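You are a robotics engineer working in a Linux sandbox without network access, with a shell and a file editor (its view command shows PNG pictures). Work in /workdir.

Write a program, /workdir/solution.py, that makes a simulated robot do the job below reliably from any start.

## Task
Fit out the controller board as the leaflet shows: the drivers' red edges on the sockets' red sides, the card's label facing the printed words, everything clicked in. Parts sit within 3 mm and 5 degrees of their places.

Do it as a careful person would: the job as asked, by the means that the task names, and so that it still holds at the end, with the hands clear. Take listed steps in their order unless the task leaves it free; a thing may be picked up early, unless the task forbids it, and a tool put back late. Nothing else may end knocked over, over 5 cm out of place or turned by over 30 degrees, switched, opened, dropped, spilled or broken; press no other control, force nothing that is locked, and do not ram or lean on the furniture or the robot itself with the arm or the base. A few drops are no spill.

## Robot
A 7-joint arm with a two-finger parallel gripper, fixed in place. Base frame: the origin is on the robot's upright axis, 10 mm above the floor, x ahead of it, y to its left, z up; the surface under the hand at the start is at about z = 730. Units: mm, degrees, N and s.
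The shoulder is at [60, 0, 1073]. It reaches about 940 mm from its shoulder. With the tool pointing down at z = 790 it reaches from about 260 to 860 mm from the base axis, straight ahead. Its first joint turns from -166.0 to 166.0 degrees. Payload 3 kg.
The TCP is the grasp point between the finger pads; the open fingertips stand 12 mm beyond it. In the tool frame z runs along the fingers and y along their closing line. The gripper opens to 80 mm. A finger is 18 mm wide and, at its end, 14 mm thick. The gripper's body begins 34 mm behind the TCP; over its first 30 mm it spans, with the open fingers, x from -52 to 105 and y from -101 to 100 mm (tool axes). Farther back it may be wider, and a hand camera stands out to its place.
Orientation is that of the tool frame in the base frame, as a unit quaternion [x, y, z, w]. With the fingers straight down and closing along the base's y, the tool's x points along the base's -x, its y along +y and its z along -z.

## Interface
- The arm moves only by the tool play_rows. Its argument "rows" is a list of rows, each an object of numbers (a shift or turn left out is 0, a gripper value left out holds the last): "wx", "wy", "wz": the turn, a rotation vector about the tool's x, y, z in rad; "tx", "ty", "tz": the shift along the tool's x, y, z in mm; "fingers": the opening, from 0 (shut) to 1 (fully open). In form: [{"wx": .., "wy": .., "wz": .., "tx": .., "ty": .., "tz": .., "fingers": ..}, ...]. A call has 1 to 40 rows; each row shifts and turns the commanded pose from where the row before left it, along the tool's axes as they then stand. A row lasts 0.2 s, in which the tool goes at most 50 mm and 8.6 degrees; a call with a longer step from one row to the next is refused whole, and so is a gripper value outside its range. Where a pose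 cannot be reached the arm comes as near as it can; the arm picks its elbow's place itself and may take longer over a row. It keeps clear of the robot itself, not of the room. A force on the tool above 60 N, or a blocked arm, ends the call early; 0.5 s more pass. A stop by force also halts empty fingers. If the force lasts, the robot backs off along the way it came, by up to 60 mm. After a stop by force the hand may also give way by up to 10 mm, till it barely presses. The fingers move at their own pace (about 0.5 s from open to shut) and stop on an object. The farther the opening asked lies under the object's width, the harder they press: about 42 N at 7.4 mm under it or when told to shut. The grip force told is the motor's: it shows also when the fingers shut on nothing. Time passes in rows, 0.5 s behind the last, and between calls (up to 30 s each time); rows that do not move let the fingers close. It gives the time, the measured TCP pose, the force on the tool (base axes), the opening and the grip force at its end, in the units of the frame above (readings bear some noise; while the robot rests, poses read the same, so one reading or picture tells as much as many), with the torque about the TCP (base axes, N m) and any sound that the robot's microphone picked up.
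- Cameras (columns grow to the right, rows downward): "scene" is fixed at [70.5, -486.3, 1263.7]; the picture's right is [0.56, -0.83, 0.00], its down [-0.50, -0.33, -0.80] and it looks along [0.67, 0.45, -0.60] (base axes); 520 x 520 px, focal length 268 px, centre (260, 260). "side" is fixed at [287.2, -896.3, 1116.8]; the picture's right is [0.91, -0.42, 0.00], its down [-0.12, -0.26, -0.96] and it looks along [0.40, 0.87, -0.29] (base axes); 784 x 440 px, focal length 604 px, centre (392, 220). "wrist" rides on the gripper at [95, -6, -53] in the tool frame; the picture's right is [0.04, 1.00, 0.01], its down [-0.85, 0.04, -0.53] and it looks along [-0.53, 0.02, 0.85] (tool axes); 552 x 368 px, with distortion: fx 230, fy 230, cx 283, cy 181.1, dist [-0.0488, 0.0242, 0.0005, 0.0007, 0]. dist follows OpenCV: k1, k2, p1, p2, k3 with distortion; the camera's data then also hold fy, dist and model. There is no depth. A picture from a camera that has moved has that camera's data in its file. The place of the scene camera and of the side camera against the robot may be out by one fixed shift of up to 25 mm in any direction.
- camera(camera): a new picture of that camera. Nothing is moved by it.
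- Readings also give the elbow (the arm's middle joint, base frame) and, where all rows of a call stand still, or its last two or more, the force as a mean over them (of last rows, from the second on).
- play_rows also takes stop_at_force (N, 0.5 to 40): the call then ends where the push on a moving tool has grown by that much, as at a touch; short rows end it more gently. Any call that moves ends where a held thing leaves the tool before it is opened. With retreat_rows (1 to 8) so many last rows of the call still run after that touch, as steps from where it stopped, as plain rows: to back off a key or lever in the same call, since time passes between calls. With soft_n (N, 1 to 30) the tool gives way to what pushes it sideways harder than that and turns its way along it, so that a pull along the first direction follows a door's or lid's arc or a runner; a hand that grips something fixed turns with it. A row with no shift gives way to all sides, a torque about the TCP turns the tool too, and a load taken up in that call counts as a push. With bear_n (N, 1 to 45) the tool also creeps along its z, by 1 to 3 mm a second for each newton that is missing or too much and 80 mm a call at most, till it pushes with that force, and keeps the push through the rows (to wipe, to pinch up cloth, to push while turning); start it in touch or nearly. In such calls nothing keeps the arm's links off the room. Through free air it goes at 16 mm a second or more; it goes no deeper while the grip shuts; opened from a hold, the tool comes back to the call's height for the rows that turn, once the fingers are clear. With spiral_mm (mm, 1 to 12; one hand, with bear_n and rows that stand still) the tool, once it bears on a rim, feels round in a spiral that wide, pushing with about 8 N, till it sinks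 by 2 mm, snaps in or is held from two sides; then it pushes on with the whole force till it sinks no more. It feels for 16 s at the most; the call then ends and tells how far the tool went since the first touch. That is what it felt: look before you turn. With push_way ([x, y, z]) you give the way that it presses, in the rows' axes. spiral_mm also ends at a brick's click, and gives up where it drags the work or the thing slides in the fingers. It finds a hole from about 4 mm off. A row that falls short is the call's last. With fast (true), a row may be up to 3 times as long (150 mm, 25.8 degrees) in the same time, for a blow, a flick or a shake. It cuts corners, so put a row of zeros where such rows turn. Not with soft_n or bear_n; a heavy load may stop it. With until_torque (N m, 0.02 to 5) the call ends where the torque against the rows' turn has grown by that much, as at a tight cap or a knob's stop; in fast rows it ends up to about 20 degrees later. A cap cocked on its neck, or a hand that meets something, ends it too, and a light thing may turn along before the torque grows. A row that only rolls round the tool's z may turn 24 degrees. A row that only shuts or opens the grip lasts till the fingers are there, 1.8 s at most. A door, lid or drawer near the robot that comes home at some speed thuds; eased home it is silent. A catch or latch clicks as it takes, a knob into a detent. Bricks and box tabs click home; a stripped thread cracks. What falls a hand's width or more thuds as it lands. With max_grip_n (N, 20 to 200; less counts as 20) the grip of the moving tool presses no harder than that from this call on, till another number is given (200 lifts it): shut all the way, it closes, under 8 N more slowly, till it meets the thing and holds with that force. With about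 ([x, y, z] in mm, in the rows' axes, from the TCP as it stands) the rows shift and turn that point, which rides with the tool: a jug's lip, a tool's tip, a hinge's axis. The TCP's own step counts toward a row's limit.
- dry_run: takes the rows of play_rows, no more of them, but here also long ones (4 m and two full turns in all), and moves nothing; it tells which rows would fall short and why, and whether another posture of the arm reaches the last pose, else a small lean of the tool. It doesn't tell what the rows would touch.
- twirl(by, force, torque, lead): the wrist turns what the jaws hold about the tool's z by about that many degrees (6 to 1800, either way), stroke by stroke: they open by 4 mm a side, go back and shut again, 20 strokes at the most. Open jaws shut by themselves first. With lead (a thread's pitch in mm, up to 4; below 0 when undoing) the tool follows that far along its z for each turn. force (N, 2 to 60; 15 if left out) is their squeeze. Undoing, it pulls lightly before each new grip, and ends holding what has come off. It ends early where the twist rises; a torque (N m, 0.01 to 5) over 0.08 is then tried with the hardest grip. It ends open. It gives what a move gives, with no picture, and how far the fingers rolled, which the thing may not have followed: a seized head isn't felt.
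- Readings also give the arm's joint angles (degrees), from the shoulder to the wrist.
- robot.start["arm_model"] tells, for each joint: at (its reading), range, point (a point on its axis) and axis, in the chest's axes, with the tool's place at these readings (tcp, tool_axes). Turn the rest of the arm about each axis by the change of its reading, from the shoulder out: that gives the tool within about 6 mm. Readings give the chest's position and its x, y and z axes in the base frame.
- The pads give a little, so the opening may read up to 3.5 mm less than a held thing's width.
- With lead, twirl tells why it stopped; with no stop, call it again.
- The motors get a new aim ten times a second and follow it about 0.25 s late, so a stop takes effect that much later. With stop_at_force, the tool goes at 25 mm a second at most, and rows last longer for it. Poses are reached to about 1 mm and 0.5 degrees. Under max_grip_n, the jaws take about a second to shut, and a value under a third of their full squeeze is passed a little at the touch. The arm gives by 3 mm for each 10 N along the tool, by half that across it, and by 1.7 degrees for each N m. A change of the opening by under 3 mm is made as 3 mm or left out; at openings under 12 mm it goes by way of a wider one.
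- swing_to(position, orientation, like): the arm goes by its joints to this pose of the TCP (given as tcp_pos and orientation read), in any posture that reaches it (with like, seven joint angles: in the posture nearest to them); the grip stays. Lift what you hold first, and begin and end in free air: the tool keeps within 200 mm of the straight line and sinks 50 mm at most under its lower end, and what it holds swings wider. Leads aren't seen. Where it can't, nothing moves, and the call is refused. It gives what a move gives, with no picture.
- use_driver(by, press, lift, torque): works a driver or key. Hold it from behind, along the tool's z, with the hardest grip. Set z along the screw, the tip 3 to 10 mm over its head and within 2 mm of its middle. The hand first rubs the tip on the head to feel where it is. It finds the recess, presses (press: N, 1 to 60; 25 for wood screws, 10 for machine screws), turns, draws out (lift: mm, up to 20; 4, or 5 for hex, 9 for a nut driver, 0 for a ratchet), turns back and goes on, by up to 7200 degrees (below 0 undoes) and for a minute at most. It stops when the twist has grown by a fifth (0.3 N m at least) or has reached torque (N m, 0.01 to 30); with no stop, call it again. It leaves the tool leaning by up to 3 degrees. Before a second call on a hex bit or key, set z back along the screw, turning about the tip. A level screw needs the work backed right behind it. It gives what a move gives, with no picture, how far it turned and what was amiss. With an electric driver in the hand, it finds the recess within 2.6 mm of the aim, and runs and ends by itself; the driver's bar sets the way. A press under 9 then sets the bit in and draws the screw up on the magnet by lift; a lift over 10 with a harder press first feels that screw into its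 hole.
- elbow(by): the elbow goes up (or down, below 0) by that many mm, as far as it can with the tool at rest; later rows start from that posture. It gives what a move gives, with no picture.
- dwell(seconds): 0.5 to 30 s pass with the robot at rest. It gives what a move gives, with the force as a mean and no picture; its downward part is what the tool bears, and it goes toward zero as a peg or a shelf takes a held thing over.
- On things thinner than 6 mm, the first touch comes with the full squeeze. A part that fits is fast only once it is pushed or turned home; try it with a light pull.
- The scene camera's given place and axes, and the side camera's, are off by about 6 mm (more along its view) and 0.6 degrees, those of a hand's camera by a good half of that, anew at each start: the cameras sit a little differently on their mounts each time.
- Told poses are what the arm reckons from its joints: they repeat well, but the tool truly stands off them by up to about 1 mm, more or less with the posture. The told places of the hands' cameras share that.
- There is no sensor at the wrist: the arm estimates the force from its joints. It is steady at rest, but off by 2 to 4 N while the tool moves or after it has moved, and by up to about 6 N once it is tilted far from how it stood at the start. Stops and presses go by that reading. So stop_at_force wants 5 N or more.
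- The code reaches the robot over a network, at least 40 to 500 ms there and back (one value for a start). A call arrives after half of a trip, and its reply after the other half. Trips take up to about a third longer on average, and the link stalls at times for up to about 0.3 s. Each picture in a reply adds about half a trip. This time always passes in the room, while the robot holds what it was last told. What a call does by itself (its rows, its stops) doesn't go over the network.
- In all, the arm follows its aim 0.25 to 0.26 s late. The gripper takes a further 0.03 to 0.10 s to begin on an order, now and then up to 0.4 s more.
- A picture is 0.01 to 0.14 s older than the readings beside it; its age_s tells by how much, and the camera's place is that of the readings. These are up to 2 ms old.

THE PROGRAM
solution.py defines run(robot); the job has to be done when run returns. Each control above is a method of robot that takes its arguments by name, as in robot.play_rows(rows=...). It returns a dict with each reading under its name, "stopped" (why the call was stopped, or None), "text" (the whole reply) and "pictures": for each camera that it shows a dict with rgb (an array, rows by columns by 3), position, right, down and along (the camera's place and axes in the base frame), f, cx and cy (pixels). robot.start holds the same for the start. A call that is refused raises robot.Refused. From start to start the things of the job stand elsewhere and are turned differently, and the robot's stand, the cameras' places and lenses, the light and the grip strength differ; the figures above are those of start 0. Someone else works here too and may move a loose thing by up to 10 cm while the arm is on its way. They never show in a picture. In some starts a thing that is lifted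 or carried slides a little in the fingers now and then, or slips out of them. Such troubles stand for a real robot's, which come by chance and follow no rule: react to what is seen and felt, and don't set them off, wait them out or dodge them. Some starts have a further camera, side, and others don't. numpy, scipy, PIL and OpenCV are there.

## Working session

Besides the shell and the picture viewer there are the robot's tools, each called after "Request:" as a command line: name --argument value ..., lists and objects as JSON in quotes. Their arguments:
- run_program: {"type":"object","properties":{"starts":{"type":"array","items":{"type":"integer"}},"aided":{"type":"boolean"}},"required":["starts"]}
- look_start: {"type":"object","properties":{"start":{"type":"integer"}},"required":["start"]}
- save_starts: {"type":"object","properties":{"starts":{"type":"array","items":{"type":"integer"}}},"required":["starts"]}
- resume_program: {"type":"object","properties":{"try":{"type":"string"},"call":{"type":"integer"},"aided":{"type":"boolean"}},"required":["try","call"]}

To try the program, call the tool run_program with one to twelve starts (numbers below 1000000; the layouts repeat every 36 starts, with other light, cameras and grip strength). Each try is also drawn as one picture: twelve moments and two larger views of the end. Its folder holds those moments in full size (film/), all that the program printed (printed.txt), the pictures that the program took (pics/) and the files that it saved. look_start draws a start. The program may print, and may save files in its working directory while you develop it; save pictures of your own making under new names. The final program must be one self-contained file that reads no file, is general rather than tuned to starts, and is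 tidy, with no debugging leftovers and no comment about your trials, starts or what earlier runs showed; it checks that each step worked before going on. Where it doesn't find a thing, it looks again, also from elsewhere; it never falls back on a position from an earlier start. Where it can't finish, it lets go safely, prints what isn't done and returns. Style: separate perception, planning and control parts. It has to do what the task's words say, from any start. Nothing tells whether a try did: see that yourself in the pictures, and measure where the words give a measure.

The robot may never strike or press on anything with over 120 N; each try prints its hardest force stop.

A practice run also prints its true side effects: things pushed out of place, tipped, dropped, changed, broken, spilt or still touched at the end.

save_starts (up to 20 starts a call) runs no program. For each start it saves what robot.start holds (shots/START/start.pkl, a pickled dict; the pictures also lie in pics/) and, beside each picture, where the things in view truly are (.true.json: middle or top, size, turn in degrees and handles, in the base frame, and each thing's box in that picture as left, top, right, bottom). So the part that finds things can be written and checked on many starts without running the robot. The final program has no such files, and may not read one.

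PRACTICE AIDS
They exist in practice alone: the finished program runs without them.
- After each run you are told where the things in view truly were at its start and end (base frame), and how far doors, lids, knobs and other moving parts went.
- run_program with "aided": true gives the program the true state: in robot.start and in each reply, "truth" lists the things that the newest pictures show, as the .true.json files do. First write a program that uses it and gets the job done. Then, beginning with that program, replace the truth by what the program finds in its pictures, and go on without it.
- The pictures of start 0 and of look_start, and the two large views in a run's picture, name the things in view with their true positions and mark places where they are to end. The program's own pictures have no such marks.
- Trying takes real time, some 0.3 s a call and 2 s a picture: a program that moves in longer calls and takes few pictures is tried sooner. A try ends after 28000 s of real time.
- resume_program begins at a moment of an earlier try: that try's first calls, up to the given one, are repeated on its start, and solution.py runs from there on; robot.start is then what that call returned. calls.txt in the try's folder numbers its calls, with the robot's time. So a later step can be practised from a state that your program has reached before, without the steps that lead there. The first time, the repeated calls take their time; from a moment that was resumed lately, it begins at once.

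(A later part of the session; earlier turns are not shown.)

```bash
cd /workdir/dev; cat lg; cat > lc <<'E'
#!/bin/bash
W=${W:-150} /workdir/dev/lg $1 | awk -v a=$2 -v b=$3 '{n=substr($1,2)+0; if(n>=a&&n<=b) print}'
E
chmod +x lc; ./lc 033_start28 860 1115 | grep -v -E "swing_to|press|touch" | cut -c1-130; ./lc 033_start31 333 346 | tail -8
```

```text
#!/bin/bash
# usage: lg RUN [from] [to]
sed -e 's/play_rows \["stopped in row \([0-9]*\): the force on the tool changed.*line,[^]]*\]/touch r\1/' -e 's/"stopped in row [0-9]*: the force on the tool changed.*line,[^]]*\]/touch]/' -e 's/TRUE off/T/' -e 's/  */ /g' /workdir/runs/$1/log.txt | cut -c1-${W:-170} | sed -n "${2:-1},${3:-\$}p"
[860 1242s] follow [146, 147] True [-0.2 0. ] -0.02 sc 0.20 sh 0.82
[860 1242s] refine driver ev 133 v [146, 147] at [46.5 23.2 23.4] tilt 2 m 1.78 c 0.43 p 0.76 e 0.76 free T [-0.7 0.9 1.6] tilt 0
[860 1242s] off [0.2 0. 0.6] 1.7
[860 1242s] FIT the red fuse
[864 1248s] follow [148, 149] True [-0. -0.4] -0.06 sc 0.15 sh 0.63
[864 1248s] search fuser ev 134 v [148, 149] at [270.8 38.7 3.1] tilt 88 m 2.30 c 0.94 p 0.82 e 0.86 rest T [-0.5 1.1 1.4] tilt 88
[864 1248s] plan fuser ev 135 stand tilt -48 yaw 142 m 0.06 bite 0.19 w 18.4 open 27.4 0.3s
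[872 1262s] creep 2.1 xy [ 2.1 -0.5] tilt -48 F [-1.9 -1.5 -2.9]
[873 1263s] grip 17.3
[878 1271s] follow [150, 151] True [-0.1 1. ] -0.02 sc 0.14 sh 0.54
[878 1271s] hold fuser ev 136 v [150, 151] [0. 0. 0.] T [-2. 0.3 0.9] tilt 40 
[888 1284s] creep 5.7 xy [-0.2 0.2] tilt 40 F [0.1 2. 5.4]
[896 1291s] creep 5.8 xy [-0.4 -0.3] tilt 40 F [ 1.3 -0.4 1.7]
[904 1298s] creep 5.7 xy [0. 0.1] tilt 40 F [-1.4 0.2 3.2]
[912 1305s] creep 5.5 xy [-1.1 -0.8] tilt 40 F [0.9 0.5 1.4]
[920 1312s] creep 5.8 xy [-0.3 0. ] tilt 40 F [-0.7 -1. 0.9]
[929 1321s] creep 2.9 xy [0.2 0.6] tilt 40 F [0.1 2.3 2.2]
[937 1332s] follow [152, 153] True [-0.3 -0.7] -0.01 sc 0.18 sh 0.73
[937 1332s] search fuser ev 137 v [152, 153] at [198.2 -24.5 2.9] tilt 88 m 2.31 c 0.87 p 0.79 e 0.94 rest T [-0.7 0.9 1.2] tilt 8
[937 1332s] plan fuser ev 138 lay tilt -0 yaw 39 m 0.79 bite 0.77 w 18.4 open 31.4 0.3s
[943 1344s] creep 2.9 xy [0.2 0.4] tilt -0 F [-0.4 -0.6 -0.8]
[944 1344s] grip 17.3
[947 1347s] hold fuser ev 139 v [154] [0. 0. 0.] T [0.3 1.6 0.9] tilt 88 
[950 1354s] creep 0.1 xy [-0.1 0.7] tilt -0 F [-1.5 -1. 0.4]
[956 1361s] search fuser ev 140 v [155, 156] at [ 0.2 -160.6 -6. ] tilt 88 m 2.12 c 0.78 p 0.79 e 0.85 rest T [-0.6 0.7 1.3] tilt 
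[956 1361s] plan fuser ev 141 stand tilt -48 yaw 135 m 0.21 bite 0.22 w 18.4 open 31.4 0.2s
[966 1375s] creep 3.5 xy [0.5 0.3] tilt -48 F [-0.4 -0.7 -1.6]
[967 1376s] grip 17.3
[972 1384s] follow [157, 158] True [0.8 0.1] -0.13 sc 0.14 sh 0.59
[972 1384s] hold fuser ev 142 v [157, 158] [0. 0. 0.] T [-1. 0.8 0.7] tilt 39 
[982 1398s] creep 5.6 xy [-0. -0.4] tilt 40 F [-0.8 -1.1 1.4]
[989 1404s] creep 5.7 xy [ 0.1 -0.4] tilt 40 F [-0.6 -0.6 2.8]
[997 1412s] creep 0.2 xy [-0.2 -0.5] tilt 40 F [-0.3 -0.7 2.8]
[1009 1429s] follow [159, 160] True [0.5 0. ] 0.06 sc 0.18 sh 0.66
[1009 1429s] search fuser ev 143 v [159, 160] at [197.4 -39.8 11. ] tilt 0 m 2.00 c 0.88 p 0.00 e 0.81 rest T [-0. 2.1 1.3] tilt 0
[1009 1429s] plan fuser ev 144 seat tilt 0 yaw 135 m 1.00 bite 1.00 w 4.8 open 15.8 0.0s
[1015 1442s] creep -0.2 xy [-0.5 0. ] tilt 0 F [-0.7 -2. 0.1]
[1016 1443s] grip 4.0
[1021 1450s] follow [161, 162] True [-1.1 -0.6] 0.29 sc 0.26 sh 0.76
[1021 1450s] hold fuser ev 145 v [161, 162] [0. 0. 0.] T [-1.3 1.3 0.6] tilt 0 
[1027 1458s] lower 7.6 xy [-0.3 0.4] tilt 0 F [-1. -2.9 0.9]
[1032 1465s] play_rows ['heard: snap'] F [-0.6, 0.6, 9.4] w 4.0 q [ 8 38 24 116 -29 31 -79]
[1039 1474s] follow [163, 164] True [ 0. -0.1] 0.03 sc 0.20 sh 0.69
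[1039 1474s] refine fuser ev 146 v [163, 164] at [-65.8 -27.3 21.8] tilt 1 m 2.03 c 0.97 p -0.00 e 0.85 free T [-1.3 0.8 2.1] tilt
[1039 1474s] off [-0. -0.2 1.1] 1.1
[1039 1474s] FIT the yellow fuse
[1043 1480s] follow [165, 166] True [-1.3 -0.3] 0.01 sc 0.13 sh 0.42
[1043 1480s] search fusey ev 147 v [165, 166] at [266.5 -2. 3.2] tilt 88 m 2.22 c 0.87 p 0.72 e 0.91 rest T [-0.4 2. 1.5] tilt 88
[1043 1480s] plan fusey ev 148 lay tilt -0 yaw 17 m 0.52 bite 0.83 w 18.4 open 23.4 0.3s
[1051 1493s] creep 3.2 xy [0.1 0. ] tilt -0 F [-0.5 -1. -0.1]
[1052 1494s] grip 17.3
[1055 1497s] hold fusey ev 149 v [167] [0. 0. 0.] T [-0.2 1.2 1.6] tilt 88 
[1058 1503s] creep 0.5 xy [-0.9 -0.7] tilt 0 F [-2. -0.8 0.7]
[1064 1510s] search fusey ev 150 v [168, 169] at [ -0.4 -160.6 -6. ] tilt 88 m 1.97 c 0.75 p 0.58 e 0.83 rest T [-0.2 1.2 1.3] til
[1064 1510s] plan fusey ev 151 stand tilt -48 yaw 132 m 0.21 bite 0.22 w 18.4 open 31.4 0.2s
[1072 1524s] creep 2.5 xy [0.1 0.4] tilt -48 F [-0.6 -2.3 -0.7]
[1073 1526s] grip 17.3
[1078 1534s] follow [170, 171] True [1. 0.1] -0.41 sc 0.12 sh 0.58
[1078 1534s] hold fusey ev 152 v [170, 171] [0. 0. 0.] T [-0.9 0.9 1.3] tilt 40 
[1088 1547s] creep 6.3 xy [ 0.4 -0.2] tilt 40 F [ 0. -0.2 5.9]
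[1095 1553s] creep 6.5 xy [0. 0.3] tilt 40 F [-0.7 -1.1 2.3]
[1103 1561s] creep 0.2 xy [-0.1 -0.6] tilt 40 F [0.9 1. 2.2]
[1115 1577s] follow [172, 173] True [ 0.7 -0.2] -0.05 sc 0.17 sh 0.66
[1115 1577s] search fusey ev 153 v [172, 173] at [197.8 -39.8 10.9] tilt 0 m 1.82 c 0.74 p 0.00 e 0.77 rest T [-0.5 1.5 1.2] tilt 
[1115 1577s] plan fusey ev 154 seat tilt 0 yaw 135 m 1.00 bite 1.00 w 4.8 open 15.8 0.0s
[333 587s] search driver ev 55 v [82, 83, 84, 85] at [-57.5 -8.4 16.4] tilt 104 m 1.52 c 0.50 p 0.61 e 0.71 free T [ 0.1 -0.6 0.2] tilt 104
[333 587s] plan driver ev 56 shift tilt -16 yaw 45 m -0.04 bite 0.29 w 19.6 open 35.7 0.9s
[339 599s] creep 0.7 xy [0.1 0.5] tilt -16 F [ 0.6 0.8 -0.8]
[340 600s] play_rows ['stopped in row 1: the force on the tool passed its limit at 83 N (the readings are from after the stop); the commanded p'] F [-
[340 600s] grip 8.3
[341 601s] PRINT driver 3: the fingers did not close on the part as planned; trying again.
[346 607s] follow [86, 87] True [ 6.2 -1.3] -0.13 sc 0.19 sh 0.85
[346 607s] search driver ev 57 v [86, 87] at [-64.2 -5.1 16.3] tilt 104 m 1.59 c 0.47 p 0.60 e 0.83 free T [-0.2 -0.8 0.2] tilt 104
```

```bash
cd /workdir; wc -l src/*.py; cat src/70_job.py
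```

```text
   141 src/00_head.py
   219 src/10_drawings.py
   305 src/20_views.py
   268 src/30_parts.py
   180 src/35_world.py
   108 src/40_arm_model.py
   401 src/50_plan.py
   115 src/60_arm.py
   436 src/70_job.py
  2173 total


# ======================================================================================
# Control: the job
# ======================================================================================

class Job:
    CALIBRATION_VIEWS = ((-90, 0, 0), (0, 0, 0), (0, -30, -65), (0, -30, 65), (90, -30, -55), (90, -30, 40), (90, 0, 0), (180, 0, 0))
    FEELING = ((0, 0), (1, 0), (-1, 0), (0, 1), (0, -1), (2, 0), (-2, 0), (1, 1), (-1, 1), (1, -1), (-1, -1))

    def __init__(self, robot):
        self.robot, self.arm, self.kinematics = robot, Arm(robot), Kinematics(robot.start)
        self.bracket = apply(inverse(self.arm.tool), robot.start["pictures"]["wrist"]["position"])
        self.world = self.planner = self.held = self.grasp = None
        self.lost = []

    @contextlib.contextmanager
    def attempt(self, name):
        """After a trouble in a step, tell of it and back off."""
        try:
            yield
        except Trouble as trouble:
            print(f"{name}: {trouble}; trying again.")
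            self.arm.back_off()

    # ---- finding things

    def kit_guesses(self):
        """Rough poses of the kit: from the fixed cameras first, then from looks around."""
        around = (600, 0, 748)
        for name in ("scene", "side"):
            if name in self.robot.start["pictures"]:
                yield spot_kit(View(self.robot.start["pictures"][name]), around)[1]
        for way in (0, 35, -35, 65, -65, 15, -15):
            self.arm.move(hand(apply(turn(EZ, way), (480, 0, 1120)), way, -10), opening=80)
            yield spot_kit(self.arm.look(), around)[1]

    def take_bearings(self):
        """Find the kit and measure it. Gives the views taken."""
        for kit in self.kit_guesses():
            if abs(wrap(heading(kit[:3, 1]) - heading(kit[:3, 3]))) < 70 and 420 < np.hypot(*kit[:2, 3]) < 820:
                with self.attempt("the kit"):
                    return self.measure_kit(kit)
        raise Trouble("the controller board was not found")

    def measure_kit(self, kit):
        """From a rough pose of the kit, measure it, the camera's seat and the leaflet. Gives the views taken."""
        arm, way, front = self.arm, heading(kit[:3, 3]), heading(kit[:3, 1])
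        arm.move(hand(apply(kit, (60, -120, 270)), front, 10), opening=80)
        wide = arm.look()
        arm.move(eye_at(apply(kit, (0, -90, 210)), front, -10, self.bracket))
        near = arm.look()
        share, seen, _ = spot_controller(near, kit, USUAL_SCALE, 70)
        if share < 0.45:
            raise Trouble("the controller board is not where it seemed to be")
        kit, views, spots = shift(*seen[:2, 3], kit[2, 3] + 4) @ turn(EZ, heading(seen[:3, 0])), [], []
        for yaw, x, y in self.CALIBRATION_VIEWS:
            T = hand(apply(kit, (0, -10, 88)), way + yaw) @ shift(x, y, 0)
            if self.kinematics.posture(T) is not None:
                arm.move(T)
                view = arm.look()
                spot = spot_controller(view, kit, USUAL_SCALE, 70)
                if spot[0] > 0.5:
                    views.append(view)
                    spots.append(spot)
        if len(views) < 5:
            raise Trouble("the controller board did not show clearly")
        kit, scale, mount = calibrate(views, spots)
        rise = self.feel_height(apply(kit, (0, 24 * scale, 18 * scale)), front + 90)
        kit, arm.mount, views = raised(kit, rise), shift(rise * views[0].told[2, :3]) @ mount, [wide, near, *views]
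        for view in views:
            view.set_mount(arm.mount)
        self.world = World(views, kit, scale)
        self.planner = Planner(self.kinematics, self.world)
        return views

    def feel_height(self, point, yaw):
        """How much higher than thought a level surface lies, by a light touch with the shut fingertips."""
        arm, goal = self.arm, hand(point + 12 * EZ, yaw)
        arm.move(raised(goal, 55), opening=0)
        arm.settle(raised(goal, 16))
        height = arm.touch(raised(goal, -14)) - 14
        arm.ease()
        arm.back_off()
        arm.move(raised(goal, 55))
        if not -12 < height < 14:
            raise Trouble("the controller board was not felt where it was seen")
        return height

    def sweep(self, spots, height):
        """Look down from above spots in the kit's frame."""
        views = []
        for x, y in spots:
            T = self.planner.overlook(apply(self.world.kit.pose, (x, y, height)), self.bracket, hand_yaw(self.arm.aim))
            if T is not None and self.route(T):
                self.travel(T, opening=80)
                views.append(self.arm.look())
        return views

    def search(self, views=()):
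        """Look over the table for the parts whose places are not known, closer and wider while some are missing."""
        world, views = self.world, list(views)
        sweeps = [([(-230, 100), (0, 110), (230, 100), (260, -100), (0, -130), (-260, -100)], 235),
                  ([(-330, -20), (-200, 20), (-300, 150), (-120, 170), (120, 130), (320, 90), (190, 10), (340, -40),
                    (150, -160), (0, -20), (-150, -160)], 165),
                  ([(-400, -180), (-150, -250), (150, -250), (420, -180), (430, 40), (-250, 250), (-420, 220)], 235)]
        for (spots, height), leniency in zip(sweeps, (0, 0.1, 0.2)):
            views += self.sweep(spots, height)
            with contextlib.suppress(Trouble):
                self.follow_kit(best_views(views, world.board.middle, 2), world.board.middle)
            self.forget_moved(views)
            missing = sorted((part for part in world.parts if part.pose is None),
                             key=lambda part: (SEARCH_ORDER.index(part.colour), -part.shape.radius))
            survey = Survey(views, world, {part.colour for part in missing})
            for part in missing:
                sighting = survey.sight(part, 5)
                if sighting and not self.accept(part, sighting, 0.1) and sighting.merit > 0.4:
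                    self.inspect(part, apply(sighting.pose, part.shape.middle), leniency)
                if part.pose is not None:
                    survey.strike_out(part)
                if world.heaps is None:
                    world.heaps = survey.heaps()
                    survey.strike_out(world.heaps)
            self.lost = [part for part in world.parts if part.pose is None]
            if not self.lost:
                return

    def follow_kit(self, views, point):
        """Find the kit again from views of the controller, also if it has been moved far."""
        world = self.world
        if not views or world.follow(views, point):
            return
        share, T, _ = spot_controller(views[0], world.board.pose, world.scale, 130)
        if share > 0.5:
            world.move_kit(T)
        if not world.follow(views, point):
            raise Trouble("the controller board is not where it was")

    def forget_moved(self, views):
        for part in self.world.parts:
            if part.pose is not None and not part.seated and colour_misses(views, self.world, part):
                part.pose = None

    @staticmethod
    def accept(part, sighting, caution=0.0):
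        sure = sighting is not None and sighting.merit > LEAST_MERIT[part.kind] + caution
        part.pose, part.resting = (sighting.pose, sighting.resting) if sure else (None, False)
        return sure

    def look_at(self, point, yaw, size=0.0):
        views = []
        for poses in itertools.islice(self.planner.viewpoints(point, yaw, size, self.load()), 8):
            for T in sorted(poses, key=lambda T: gap(T, self.arm.aim)[0]):
                if self.route(T):
                    self.travel(T)
                    views.append(self.arm.look())
            if len(views) > 1:
                return views
        raise Trouble("there is no way to look at a place")

    def inspect(self, part, point, leniency=0.0):
        """Measure the pose of a part that lies near a point. Tells whether it is there."""
        world, size, views = self.world, 45 * (part.kind == "fan"), []
        upright = part.pose is not None and angle(part.pose[:3, 2], EZ) < 20
        yaw = heading(part.pose[:3, 0]) + 180 if upright else hand_yaw(self.arm.aim)
        for _ in range(2):
            views += self.look_at(point, yaw, size)
            if world.beyond(world.kit, point) < 45:
                world.follow(views, point)
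            sighting = Finder(views, world, part, point).search()
            if sighting.merit < LEAST_MERIT[part.kind] + 0.3:
                others = Survey(views, world, [part.colour], point, (110, 110)).sight(part, 2)
                sighting = max(filter(None, (sighting, others)), key=lambda found: found.merit)
            middle = apply(sighting.pose, part.shape.middle)
            plain = sighting.resting and sighting.merit > LEAST_MERIT[part.kind] + 0.2 and np.linalg.norm(middle - point) < 30
            if plain or sighting.merit < 0.4:
                break
            point, yaw = middle, hand_yaw(self.arm.aim)
            yaw += 90 if yaw < heading(point) + 45 else -90
        expected = part.pose is not None and np.linalg.norm(middle - part.middle) < 6
        self.accept(part, sighting, -0.25 if expected else -leniency)
        self.forget_moved(views)
        return part.pose is not None

    # ---- handling parts

    def load(self):
        return apply(self.grasp.hold, self.held.shape.skin.points[::5]) if self.held else NO_LOAD

    def route(self, goal):
        return self.planner.route(self.arm.joints, self.arm.aim, goal, self.load())

    def travel(self, goal, opening=None):
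        legs = self.route(goal)
        if legs is None:
            raise Trouble("there is no route for the hand")
        for leg in legs:
            if leg.poses:
                self.arm.move(*leg.poses, opening=opening)
            if leg.posture is not None:
                self.arm.swing(self.kinematics.forward(leg.posture)[0], leg.posture)
        if self.held and self.arm.width < 0.4:
            raise Trouble("the part slipped out")

    def pick(self, part, grasp):
        arm, world, above, middle = self.arm, self.world, raised(grasp.tool, 27), part.middle
        self.planner.failed.append(grasp.tool)
        self.travel(above, opening=grasp.opening)
        arm.settle(above)
        bottom = raised(grasp.tool, -3.5 * from_floor(part, grasp))
        if arm.lower(raised(grasp.tool, 2.5), 4, 9) < 1.5:
            arm.creep(bottom)
        if arm.above(grasp.tool) > 2:
            raise Trouble("the fingers met something on the way down")
        arm.grip(0)
        foot = -part.shape.corners[:, 2].min() * (abs(grasp.hold[1, 2]) > 0.7)
        if not max(grasp.width - foot - 2.8, 0.4) < arm.width < (grasp.opening - 3 if grasp.skew else grasp.width + 1.5):
            arm.grip(grasp.opening)
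            raise Trouble("the fingers did not close on the part as planned")
        off = inverse(arm.tool) @ grasp.tool
        self.held, part.pose = part, None
        self.grasp = grasp._replace(hold=twist(np.r_[off[:3, 3], rotvec(off)] * [1, 0, 1, 0, 1, 0]) @ grasp.hold,
                                    width=max(grasp.width, arm.width))
        if world.beyond(world.board, middle) < 12:
            self.lift_off_board(middle)
        arm.move(raised(grasp.tool, 16), step=8)

    def lift_off_board(self, point):
        """Lift the held part a little, and put it back if the controller comes up with it."""
        arm, scores, start = self.arm, [], self.arm.aim
        for height in (0, 9):
            arm.move(raised(start, height), step=2)
            scores.append(find_slide([arm.look()], [self.world.board], point, 2)[1])
        if scores[1] < 0.5 * scores[0]:
            arm.lower(start, 2, 12)
            self.release(9)
            raise Trouble("the part sticks to the controller")

    def check_hold(self, views):
        self.grasp = self.grasp._replace(hold=find_hold(views, self.world, self.held, self.grasp.hold))

    def release(self, play):
        self.arm.grip(self.grasp.width + play)
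        self.held.pose, self.held.resting = self.arm.tool @ self.grasp.hold, False
        self.held, self.planner.failed = None, []
        self.arm.move(raised(self.arm.aim, 24), step=12)

    def put(self, seat, purpose):
        """Stand or lay the held part down."""
        arm, part = self.arm, self.held
        stands = self.world.stands(part.kind)
        if purpose == "stand" and stands:
            point = np.mean(stands, 0)[:3, 3]
            views = self.look_at(point, heading(self.world.kit.pose[:3, 1]))
            self.world.follow(views, point)
        else:
            self.travel(raised(arm.aim, 30))
            views = [arm.look()]
        self.check_hold(views)
        terrain = Terrain(self.world)
        places = (self.planner.place(part, self.grasp, seat, way, terrain) for way in (purpose, "lay", "shift"))
        place = next(filter(None, places), None)
        if place is None:
            raise Trouble("there is no room to put the part down")
        self.travel(raised(place.tool, place.entry + 14))
        for x, y in self.FEELING[:7] if place.entry else self.FEELING[:1]:
            goal = shift(self.world.kit.pose[:3, :3] @ (1.6 * y, 1.1 * x, 0)) @ place.tool
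            if arm.lower(raised(goal, place.entry + 2.5), 4, 8) < 1.5:
                if place.entry:
                    arm.settle(raised(goal, place.entry + 2))
                arm.creep(goal)
            if not place.entry or arm.tool[2, 3] < goal[2, 3] + place.entry - 2.5:
                return self.release(10 if place.entry else 14)
            arm.move(raised(arm.aim, 4))
        raise Trouble("the part did not go into its holder")

    def insert(self, seat):
        """Push the held part into its seat and let go. Tells whether it clicked."""
        arm, world = self.arm, self.world
        for x, y in self.FEELING[:7]:
            views = self.look_at(world.home(seat)[:3, 3], hand_yaw(world.home(seat) @ inverse(self.grasp.hold)))
            self.follow_kit(views, world.home(seat)[:3, 3])
            self.check_hold(views)
            if not self.planner.may_seat(self.held, self.grasp):
                raise Trouble("the part has slid in the fingers")
            goal = world.home(seat) @ inverse(self.grasp.hold) @ shift(1.3 * x, 1.3 * y, 0)
            self.travel(raised(goal, seat.depth + 14))
            if self.push_in(goal, seat.depth):
                clicked = arm.clicked
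                self.release(9)
                return clicked
        raise Trouble("the part did not go into its seat")

    def push_in(self, goal, depth):
        """One try to push the held part home at a tool pose. Tells whether it went in; if not, it is lifted again."""
        arm, inside = self.arm, 4.2 if self.held.kind == "fan" else depth - 1.8
        if arm.lower(raised(goal, depth + 3.5), 4, 8) > 1.5:
            raise Trouble("the part met something above its seat")
        arm.settle(raised(goal, depth + 2.2))
        rest, lowest, arm.clicked = arm.force, goal[2, 3] - 3.5, False
        touch = arm.touch(raised(goal, -1)) - 1
        arm.press(rest, 21, lowest)
        if arm.above(goal) < inside or self.held.kind != "fan" and touch - arm.above(goal) > 0.7:
            arm.press(rest, 50, lowest)
        slid_on = arm.tool[2, 3] < lowest
        arm.ease()
        if not arm.clicked and not slid_on:
            arm.move(raised(arm.aim, depth + 4 - arm.above(goal)), step=3)
            return False
        return True

    def press_top(self, part, seat):
        """Press a part that stands in its seat with the shut fingertips. Tells whether it then is home."""
        arm = self.arm
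        goal = self.world.home(seat) @ hand((0, 0, part.shape.corners[:, 2].max() + 12), 180)
        goal = goal if self.planner.reaches(goal) else goal @ HALF_TURN
        self.travel(raised(goal, seat.depth + 5), opening=0)
        arm.settle(raised(goal, seat.depth + 5))
        rest, arm.clicked = arm.force, False
        arm.touch(raised(goal, -1))
        arm.press(rest, 48, goal[2, 3] - 3)
        home = arm.clicked or abs(arm.above(goal)) < 1.5
        arm.ease()
        arm.move(raised(arm.aim, seat.depth + 15), step=10)
        return home

    def check_seat(self, part, seat):
        """Look at a part in its seat. Gives how far off home it is in mm and degrees, or None if it is not there."""
        world = self.world
        middle, front = apply(world.home(seat), part.shape.middle), heading(world.board.pose[:3, 1])
        views = self.look_at(middle, front + 45 * (part.kind != "card"), 45 * (part.kind == "fan"))
        world.follow(views, middle)
        sighting = Finder(views, world, part, middle).refine(world.home(seat), False, loyalty=0.1)
        if sighting.merit < 0.85:
            return None
        part.pose = sighting.pose
        return gap(sighting.pose, world.home(seat))

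    def fit(self, seat):
        """Bring a part into a seat, by as many regrasps as it takes."""
        world, planner, part, setbacks, laid = self.world, self.planner, None, [], []
        for _ in range(24):
            with self.attempt(seat.name):
                self.free_hand()
                if any(other.pose is None for other in world.parts if other not in self.lost):
                    self.wipe_fingers()
                    self.search()
                choices = [other for other in world.loose() if other.shape is seat.shape]
                if not choices:
                    return
                part = min(choices, key=lambda other: (setbacks.count(other), other is not part, np.linalg.norm(other.middle - planner.bench[0][0])))
                if not self.inspect(part, part.middle):
                    continue
                grasp, purpose = planner.plan(part, seat)
                laid = [] if purpose in ("seat", "stand") else [*laid, part]
                if grasp is None:
                    setbacks.append(part)
                    self.make_room(planner.hindrance(part, seat, "seat", "stand", "lay", "shift"))
                    continue
                if laid.count(part) > 1 and self.make_room(planner.hindrance(part, seat, "seat", "stand")):
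                    continue
                if laid.count(part) > 2:
                    planner.shun(part.middle)
                self.pick(part, grasp)
                if purpose != "seat":
                    self.put(seat, purpose)
                elif self.finish_seat(part, seat, self.insert(seat)):
                    return

    def finish_seat(self, part, seat, clicked):
        """Make sure by sight, and in doubt by a press, that a part is home."""
        off = self.check_seat(part, seat)
        home = clicked and off and off[0] < 2
        if not home and (clicked or off and off[0] < seat.depth + 1 and off[1] < 20):
            home = self.press_top(part, seat)
        if home:
            part.pose, part.seated, seat.part = self.world.home(seat), True, part
        return part.seated

    def make_room(self, other):
        """Move a part that is in the way to the far end of the bench. Tells whether there was one."""
        if other and self.inspect(other, other.middle):
            grasp, purpose = self.planner.plan(other, None)
            if grasp:
                self.pick(other, grasp)
                self.put(None, purpose)
        return other is not None

    def wipe_fingers(self):
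        """If a part has stuck to a pad, strip it off on the bench."""
        self.arm.grip(0)
        spot = self.planner.bare_spot()
        if self.arm.width > 0.4 and spot is not None:
            self.travel(raised(spot, 35))
            self.arm.grip(60)
            self.arm.lower(raised(spot, -1), 2, 18)
            self.arm.move(raised(spot, 35), step=12)

    def free_hand(self):
        """After a trouble: lay a part that is still held on the bench, or look where it fell."""
        part = self.held
        if part and self.arm.width > 0.4:
            self.put(None, "lay")
        elif part:
            self.held = None
            self.inspect(part, np.r_[self.arm.tool[:2, 3], self.world.table + 12])

    def work(self):
        views = self.take_bearings()
        with self.attempt("the search"):
            self.search(views)
        for seat in self.world.seats:
            self.fit(seat)

    def leave(self):
        """Let go of whatever is held, and take the hand clear of the work."""
        with contextlib.suppress(Trouble):
            self.free_hand()
        if self.held:
            self.arm.lower(raised(self.arm.aim, self.world.table + 12 - self.arm.aim[2, 3]), 4, 6)
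            self.release(12)
        self.travel(hand(apply(self.world.kit.pose, (0, -110, 170)), hand_yaw(self.arm.aim)))


def run(robot):
    job = Job(robot)
    for step in (job.work, job.leave):
        try:
            step()
        except (Trouble, robot.Refused) as trouble:
            print("Stopped:", trouble)
        if job.planner is None:
            print("Not done: nothing is fitted.")
            return
    undone = [seat.name for seat in job.world.seats if seat.part is None]
    print("Not done: " + ", ".join(undone) if undone else "All parts are clicked in.")
```

```bash
cd /workdir; cat src/60_arm.py; cat dev/ed.py; cat dev/hooks.py
```

```text
# ======================================================================================
# Control: the arm
# ======================================================================================

class Trouble(Exception):
    """A step did not go as planned."""


class Arm:
    """Plays rows and keeps track of the pose that the arm is aiming at."""

    def __init__(self, robot):
        self.robot = robot
        self.mount, self.clicked = np.eye(4), False
        self.note(robot.start)
        self.aim = self.tool

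    def note(self, reply):
        self.tool = pose(Rotation.from_quat(reply["orientation"]).as_matrix(), reply["tcp_pos"])
        self.force, self.joints = np.array(reply["wrist_force"]), np.array(reply["joint angles"])
        self.width, self.stopped, self.text = reply["width"], reply.get("stopped"), reply.get("text", "")
        for line in self.text.splitlines():
            for sound in re.findall("snap|click|pop", line) if line.startswith("heard") else ():
                self.clicked = sound != "pop"

    def play(self, poses, opening=None, **options):
        """Go through the poses, a row each. Tells whether the arm got through them unstopped."""
        steps = [inverse(A) @ B for A, B in zip([self.aim, *poses], poses)]
        rows = [dict(zip(("tx", "ty", "tz", "wx", "wy", "wz"), map(float, (*D[:3, 3], *rotvec(D))))) for D in steps]
        if opening is not None:
            rows[0]["fingers"] = float(np.clip(opening / 80, 0, 1))
        for first in range(0, len(rows), 40):
            self.note(self.robot.play_rows(rows=rows[first:first + 40], **options))
            self.aim = poses[first:first + 40][-1]
            if self.stopped or "out of reach" in self.text and np.greater(gap(self.aim, self.tool), 2).any():
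                self.aim = self.tool
                return False
        return True

    def through(self, *goals, step=40.0):
        poses = [self.aim]
        for goal in goals:
            poses += between(poses[-1], goal, step)
        return poses[1:]

    def move(self, *goals, step=40.0, opening=None):
        """Move through free air; the measured pose then corrects the belief about the aim."""
        if not self.play(self.through(*goals, step=step), opening):
            raise Trouble(self.stopped or "a pose was out of reach")
        off = inverse(self.aim) @ self.tool
        distance, degrees = gap(self.aim, self.tool)
        self.aim = self.aim @ twist((0.5 if distance < 2 and degrees < 1 else 1) * np.r_[off[:3, 3], rotvec(off)])

    def swing(self, goal, joints):
        """Go by the joints to a pose, in a given posture."""
        with contextlib.suppress(self.robot.Refused):
            self.note(self.robot.swing_to(position=goal[:3, 3].tolist(), like=joints.tolist(),
                                          orientation=Rotation.from_matrix(goal[:3, :3]).as_quat().tolist()))
            self.aim = self.tool if self.stopped else goal
        if self.stopped or max(gap(self.aim, goal)) > 5:
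            raise Trouble(self.stopped or "the arm would not swing")

    def settle(self, goal):
        """Go to a pose close by and work off what is left of the error."""
        for _ in range(3):
            self.move(goal, step=10)
            if gap(self.tool, goal)[0] < 0.3:
                break

    def above(self, goal):
        return self.tool[2, 3] - goal[2, 3]

    def lower(self, goal, step, force):
        """Go to a pose, or till something is touched. Gives how far above the pose the tool then is."""
        self.play(self.through(goal, step=step), stop_at_force=force)
        return self.above(goal)

    def creep(self, goal):
        """Go the last bit down to a pose, and don't lean on what is met. Gives how far above the pose the tool then is."""
        for T in self.through(goal, step=3.1):
            if not self.play(self.through(T, step=1.1)) or self.above(T) > 1.3:
                self.ease()
                break
        return self.above(goal)

    def press(self, rest, force, lowest):
        """Press down, giving way sideways, till a click is heard or the force or the lowest height is reached."""
        for _ in range(30):
            push = self.force - rest
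            if self.clicked or push[2] > force or self.tool[2, 3] < lowest:
                break
            if not self.play(self.through(shift(*np.clip(0.012 * push[2], 0.03, 0.13) * push[:2], -1.8) @ self.aim, step=0.6)):
                break

    def touch(self, goal):
        """Go down toward a pose till the tool bears lightly on something. Gives how far above the pose it then is."""
        rest = self.force
        self.lower(goal, 0.9, 6)
        self.press(rest, 5, goal[2, 3] - 1)
        return self.above(goal)

    def ease(self):
        """Stop pressing."""
        self.play(self.through(self.tool, step=6))

    def back_off(self):
        self.play(self.through(raised(self.aim, 20), step=10))

    def grip(self, opening, **options):
        self.play([self.aim], opening, **options)

    def look(self):
        return View(self.robot.camera(camera="wrist")["pictures"]["wrist"], self.tool, self.width, self.mount)
import sys
def sub(f,a,b,n=1):
    f='/workdir/'+f if '/' in f else __import__('glob').glob(f'/workdir/src/{f}*.py')[0]
    s=open(f).read(); assert s.count(a)>=1 and (n==0 or s.count(a)==n),(f,a[:60],s.count(a)); open(f,'w').write(s.replace(a,b))
def cut(f,a,z,b):
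    """replace from a up to (not including) z"""
    f='/workdir/'+f if '/' in f else __import__('glob').glob(f'/workdir/src/{f}*.py')[0]
    s=open(f).read(); assert s.count(a)==1,(f,a,s.count(a)); i=s.index(a); j=s.index(z,i+1) if z else len(s); open(f,'w').write(s[:i]+b+s[j:])


# ---------------- development hooks
import pickle,time,traceback
np.set_printoptions(precision=1,suppress=True,linewidth=200)
_LOG=open('log.txt','w'); _D=dict(views=[],events=[]); _J=[None]; _T=[0.0]; _TRUTH={}; _N=[0]; _print=print; _SHORT=[]
def log(*a): _print(f'[{_N[0]} {_T[0]:.0f}s]',*a,file=_LOG,flush=True)
def print(*a): log('PRINT',*a); _SHORT.append(' '.join(map(str,a))[:140])
def _tilt(T): return np.degrees(np.arctan2(-T[2,0],-T[2,2]))
def _loc(p): return apply(inverse(_J[0].world.kit.pose),p)
def _name(p): return p.kind+('' if p.kind in('driver','card','fan') else p.colour[0] if p.kind=='fuse' else '4' if p.shape.radius>17 else '2')
def _true(part,T):
    m=apply(T,part.shape.middle); L=[t for t in _TRUTH.get('now',[]) if {'fan':'bracket'}.get(part.kind,part.kind) in t['name']]
    if not L: return ''
    t=min(L,key=lambda t:np.linalg.norm(m-t['centre'])); return f"TRUE off {m-t['centre']} tilt {t.get('tilt')}"
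def _state():
    w=_J[0].world
    return dict(kit=w.kit.pose,board=w.board.pose,leaflet=w.leaflet.pose,heaps=w.heaps and w.heaps.shape and (w.heaps.shape.boxes,w.heaps.pose),parts=[(p.pose,p.resting,p.seated) for p in w.parts],seats=[s.part and w.parts.index(s.part) for s in w.seats])
def _wrap(cls,name):
    old=getattr(cls,name) if cls else globals()[name]
    def deco(f):
        new=lambda *a,**k:f(old,*a,**k)
        setattr(cls,name,new) if cls else globals().__setitem__(name,new)
    return deco
class _R:
    def __init__(s,r): s.r=r; s.start=r.start; s.Refused=r.Refused
    def __getattr__(s,n):
        def call(**k):
            o=getattr(s.r,n)(**k); _N[0]+=1
            if n=='camera':
                if o.get('truth') is not None: _TRUTH['now']=o['truth']
                _TRUTH['pic']=o['pictures']['wrist']
            else:
                _T[0]=o['t']; ex=[l[:120] for l in o['text'].split('\n') if l.startswith(('heard','stopped')) or 'reach' in l or 'leant' in l or 'slid' in l or 'left' in l]
                if ex or n!='play_rows': log('   ',n,ex,'F',o['wrist_force'],'w',o['width'],'q',np.int32(o['joint angles']))
            if _N[0]>1500 or sum('again' in x for x in _SHORT)>9: raise _Abort()
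            return o
        return call
@_wrap(Arm,'look')
def _(old,s):
    v=old(s); v.i=len(_D['views']); p=dict(_TRUTH['pic']); p['rgb']=cv2.imencode('.png',p['rgb'])[1]
    _D['views'].append(dict(picture=p,tool=s.tool,width=s.width,truth=_TRUTH.get('now'),call=_N[0])); return v
def _sig(f,S,what):
    log(' ',what,_name(f.part),'ev',len(_D['events']),'v',[v.i for v in f.views],'at',_loc(apply(S.pose,f.shape.middle)),'tilt %.0f m %.2f c %.2f p %.2f e %.2f'%(angle(S.pose[:3,2],EZ),S.merit,S.colour,S.pattern,S.edges),'rest' if S.resting else 'free',_true(f.part,S.pose))
    _D['events'].append(dict(what=what,part=f.world.parts.index(f.part),views=[v.i for v in f.views],point=f.point,pose=S.pose,merit=S.merit,state=_state()))
@_wrap(Finder,'search')
def _(old,f): S=old(f); _sig(f,S,'search'); return S
@_wrap(Finder,'refine')
def _(old,f,T,r,area=None,**k):
    S=old(f,T,r,area,**k)
    if area is None: _sig(f,S,'refine'); log('     off',(inverse(T)@S.pose)[:3,3],'%.1f'%gap(T,S.pose)[1])
    return S
def _flip(views,world,part,hold):
    if len(part.ways)>1: return ''
    v=views[-1]; T=v.tool@hold; s=PoseScore([v],world,world.known(part),part.shape,apply(T,part.shape.middle)); a=s.at(T)[1]
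    return 'flip %.2f %.2f'%((s.at(T)[0]-s.at(T@HALF_TURN)[0])/a,s.pattern(T)-s.pattern(T@HALF_TURN))
@_wrap(None,'find_hold')
def _(old,views,world,part,hold):
    S=old(views,world,part,hold)
    log('  hold',_name(part),'ev',len(_D['events']),'v',[v.i for v in views],'SLID' if S is not hold else '',(S-hold)[:3,3],_true(part,views[-1].tool@hold),_flip(views,world,part,S))
    _D['events'].append(dict(what='hold',part=world.parts.index(part),views=[v.i for v in views],hold=hold,pose=S,state=_state())); return S
@_wrap(World,'follow')
def _(old,w,views,point):
    T=w.kit.pose; r=old(w,views,point); D=w.kit.pose@inverse(T); log('  follow',[v.i for v in views],r,(apply(D,point)-point)[:2],'%.2f'%heading(D[:3,0]),'sc %.2f sh %.2f'%w.last); return r
@_wrap(None,'find_slide')
def _(old,views,things,point,leeway,*a):
    r=old(views,things,point,leeway,*a)
    if leeway<4: log('   board score %.3f'%r[1])
    return r
class _Abort(BaseException): pass
@_wrap(Planner,'plan')
def _(old,p,part,seat,*a,**k):
    t=time.time(); g,why=old(p,part,seat,*a,**k)
    log('  plan',_name(part),'ev',len(_D['events']),why,g and 'tilt %.0f yaw %.0f m %.2f bite %.2f w %.1f open %.1f'%(_tilt(g.tool),hand_yaw(g.tool),g.merit,g.bite,g.width,g.opening),'%.1fs'%(time.time()-t))
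    _D['events'].append(dict(what='plan',part=p.world.parts.index(part),seat=seat and p.world.seats.index(seat),state=_state())); return g,why
@_wrap(Arm,'lower')
def _(old,a,goal,step,force):
    r=old(a,goal,step,force)
    if step<2 or a.stopped: log('    lower %.1f'%r,'xy',(a.tool-goal)[:2,3],'tilt %.0f'%_tilt(goal),'F',a.force)
    return r
@_wrap(Arm,'creep')
def _(old,a,goal):
    r=old(a,goal); log('    creep %.1f'%r,'xy',(a.tool-goal)[:2,3],'tilt %.0f'%_tilt(goal),'F',a.force); return r
@_wrap(Arm,'press')
def _(old,a,rest,force,lowest):
    r=old(a,rest,force,lowest); log('    press',force,a.clicked,'h %.1f'%(a.tool[2,3]-lowest-{5:2,48:3}.get(force,2.5)),'F',a.force-rest); return r
@_wrap(Arm,'grip')
def _(old,a,w,**k): old(a,w,**k); w or log('    grip',a.width)
@_wrap(Job,'fit')
def _(old,j,seat): log('FIT',seat.name); return old(j,seat)
@_wrap(Job,'search')
def _(old,j,*a): log('SEARCH',[_name(p) for p in j.world.parts if p.pose is None]); a or _SHORT.append('search'); return old(j,*a)
@_wrap(Job,'__init__')
def _(old,j,r): _J[0]=j; old(j,r)
@_wrap(None,'run')
def _(old,robot):
    t=time.time(); c=time.process_time()
    try: old(_R(robot))
    except _Abort: _SHORT.append('ABORT')
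    except Exception: log(traceback.format_exc()); _SHORT.append(traceback.format_exc()[-400:])
    j=_J[0]; w=j.world
    _D.update(mount=j.arm.mount,start={k:v for k,v in robot.start.items() if k!='pictures'},scale=w and w.scale,table=w and w.table,palette=w and vars(w.palette))
    pickle.dump(_D,open('data.pkl','wb'))
    _print(' | '.join(_SHORT).replace('; trying again.','').replace('; the commanded pose is now the measured one','').replace('the ','')[-400:],f'[sim {_T[0]:.0f}s real {time.time()-t:.0f}s cpu {time.process_time()-c:.0f}s calls {_N[0]} pics {len(_D["views"])} rss {__import__("resource").getrusage(0).ru_maxrss//1024}]')
```

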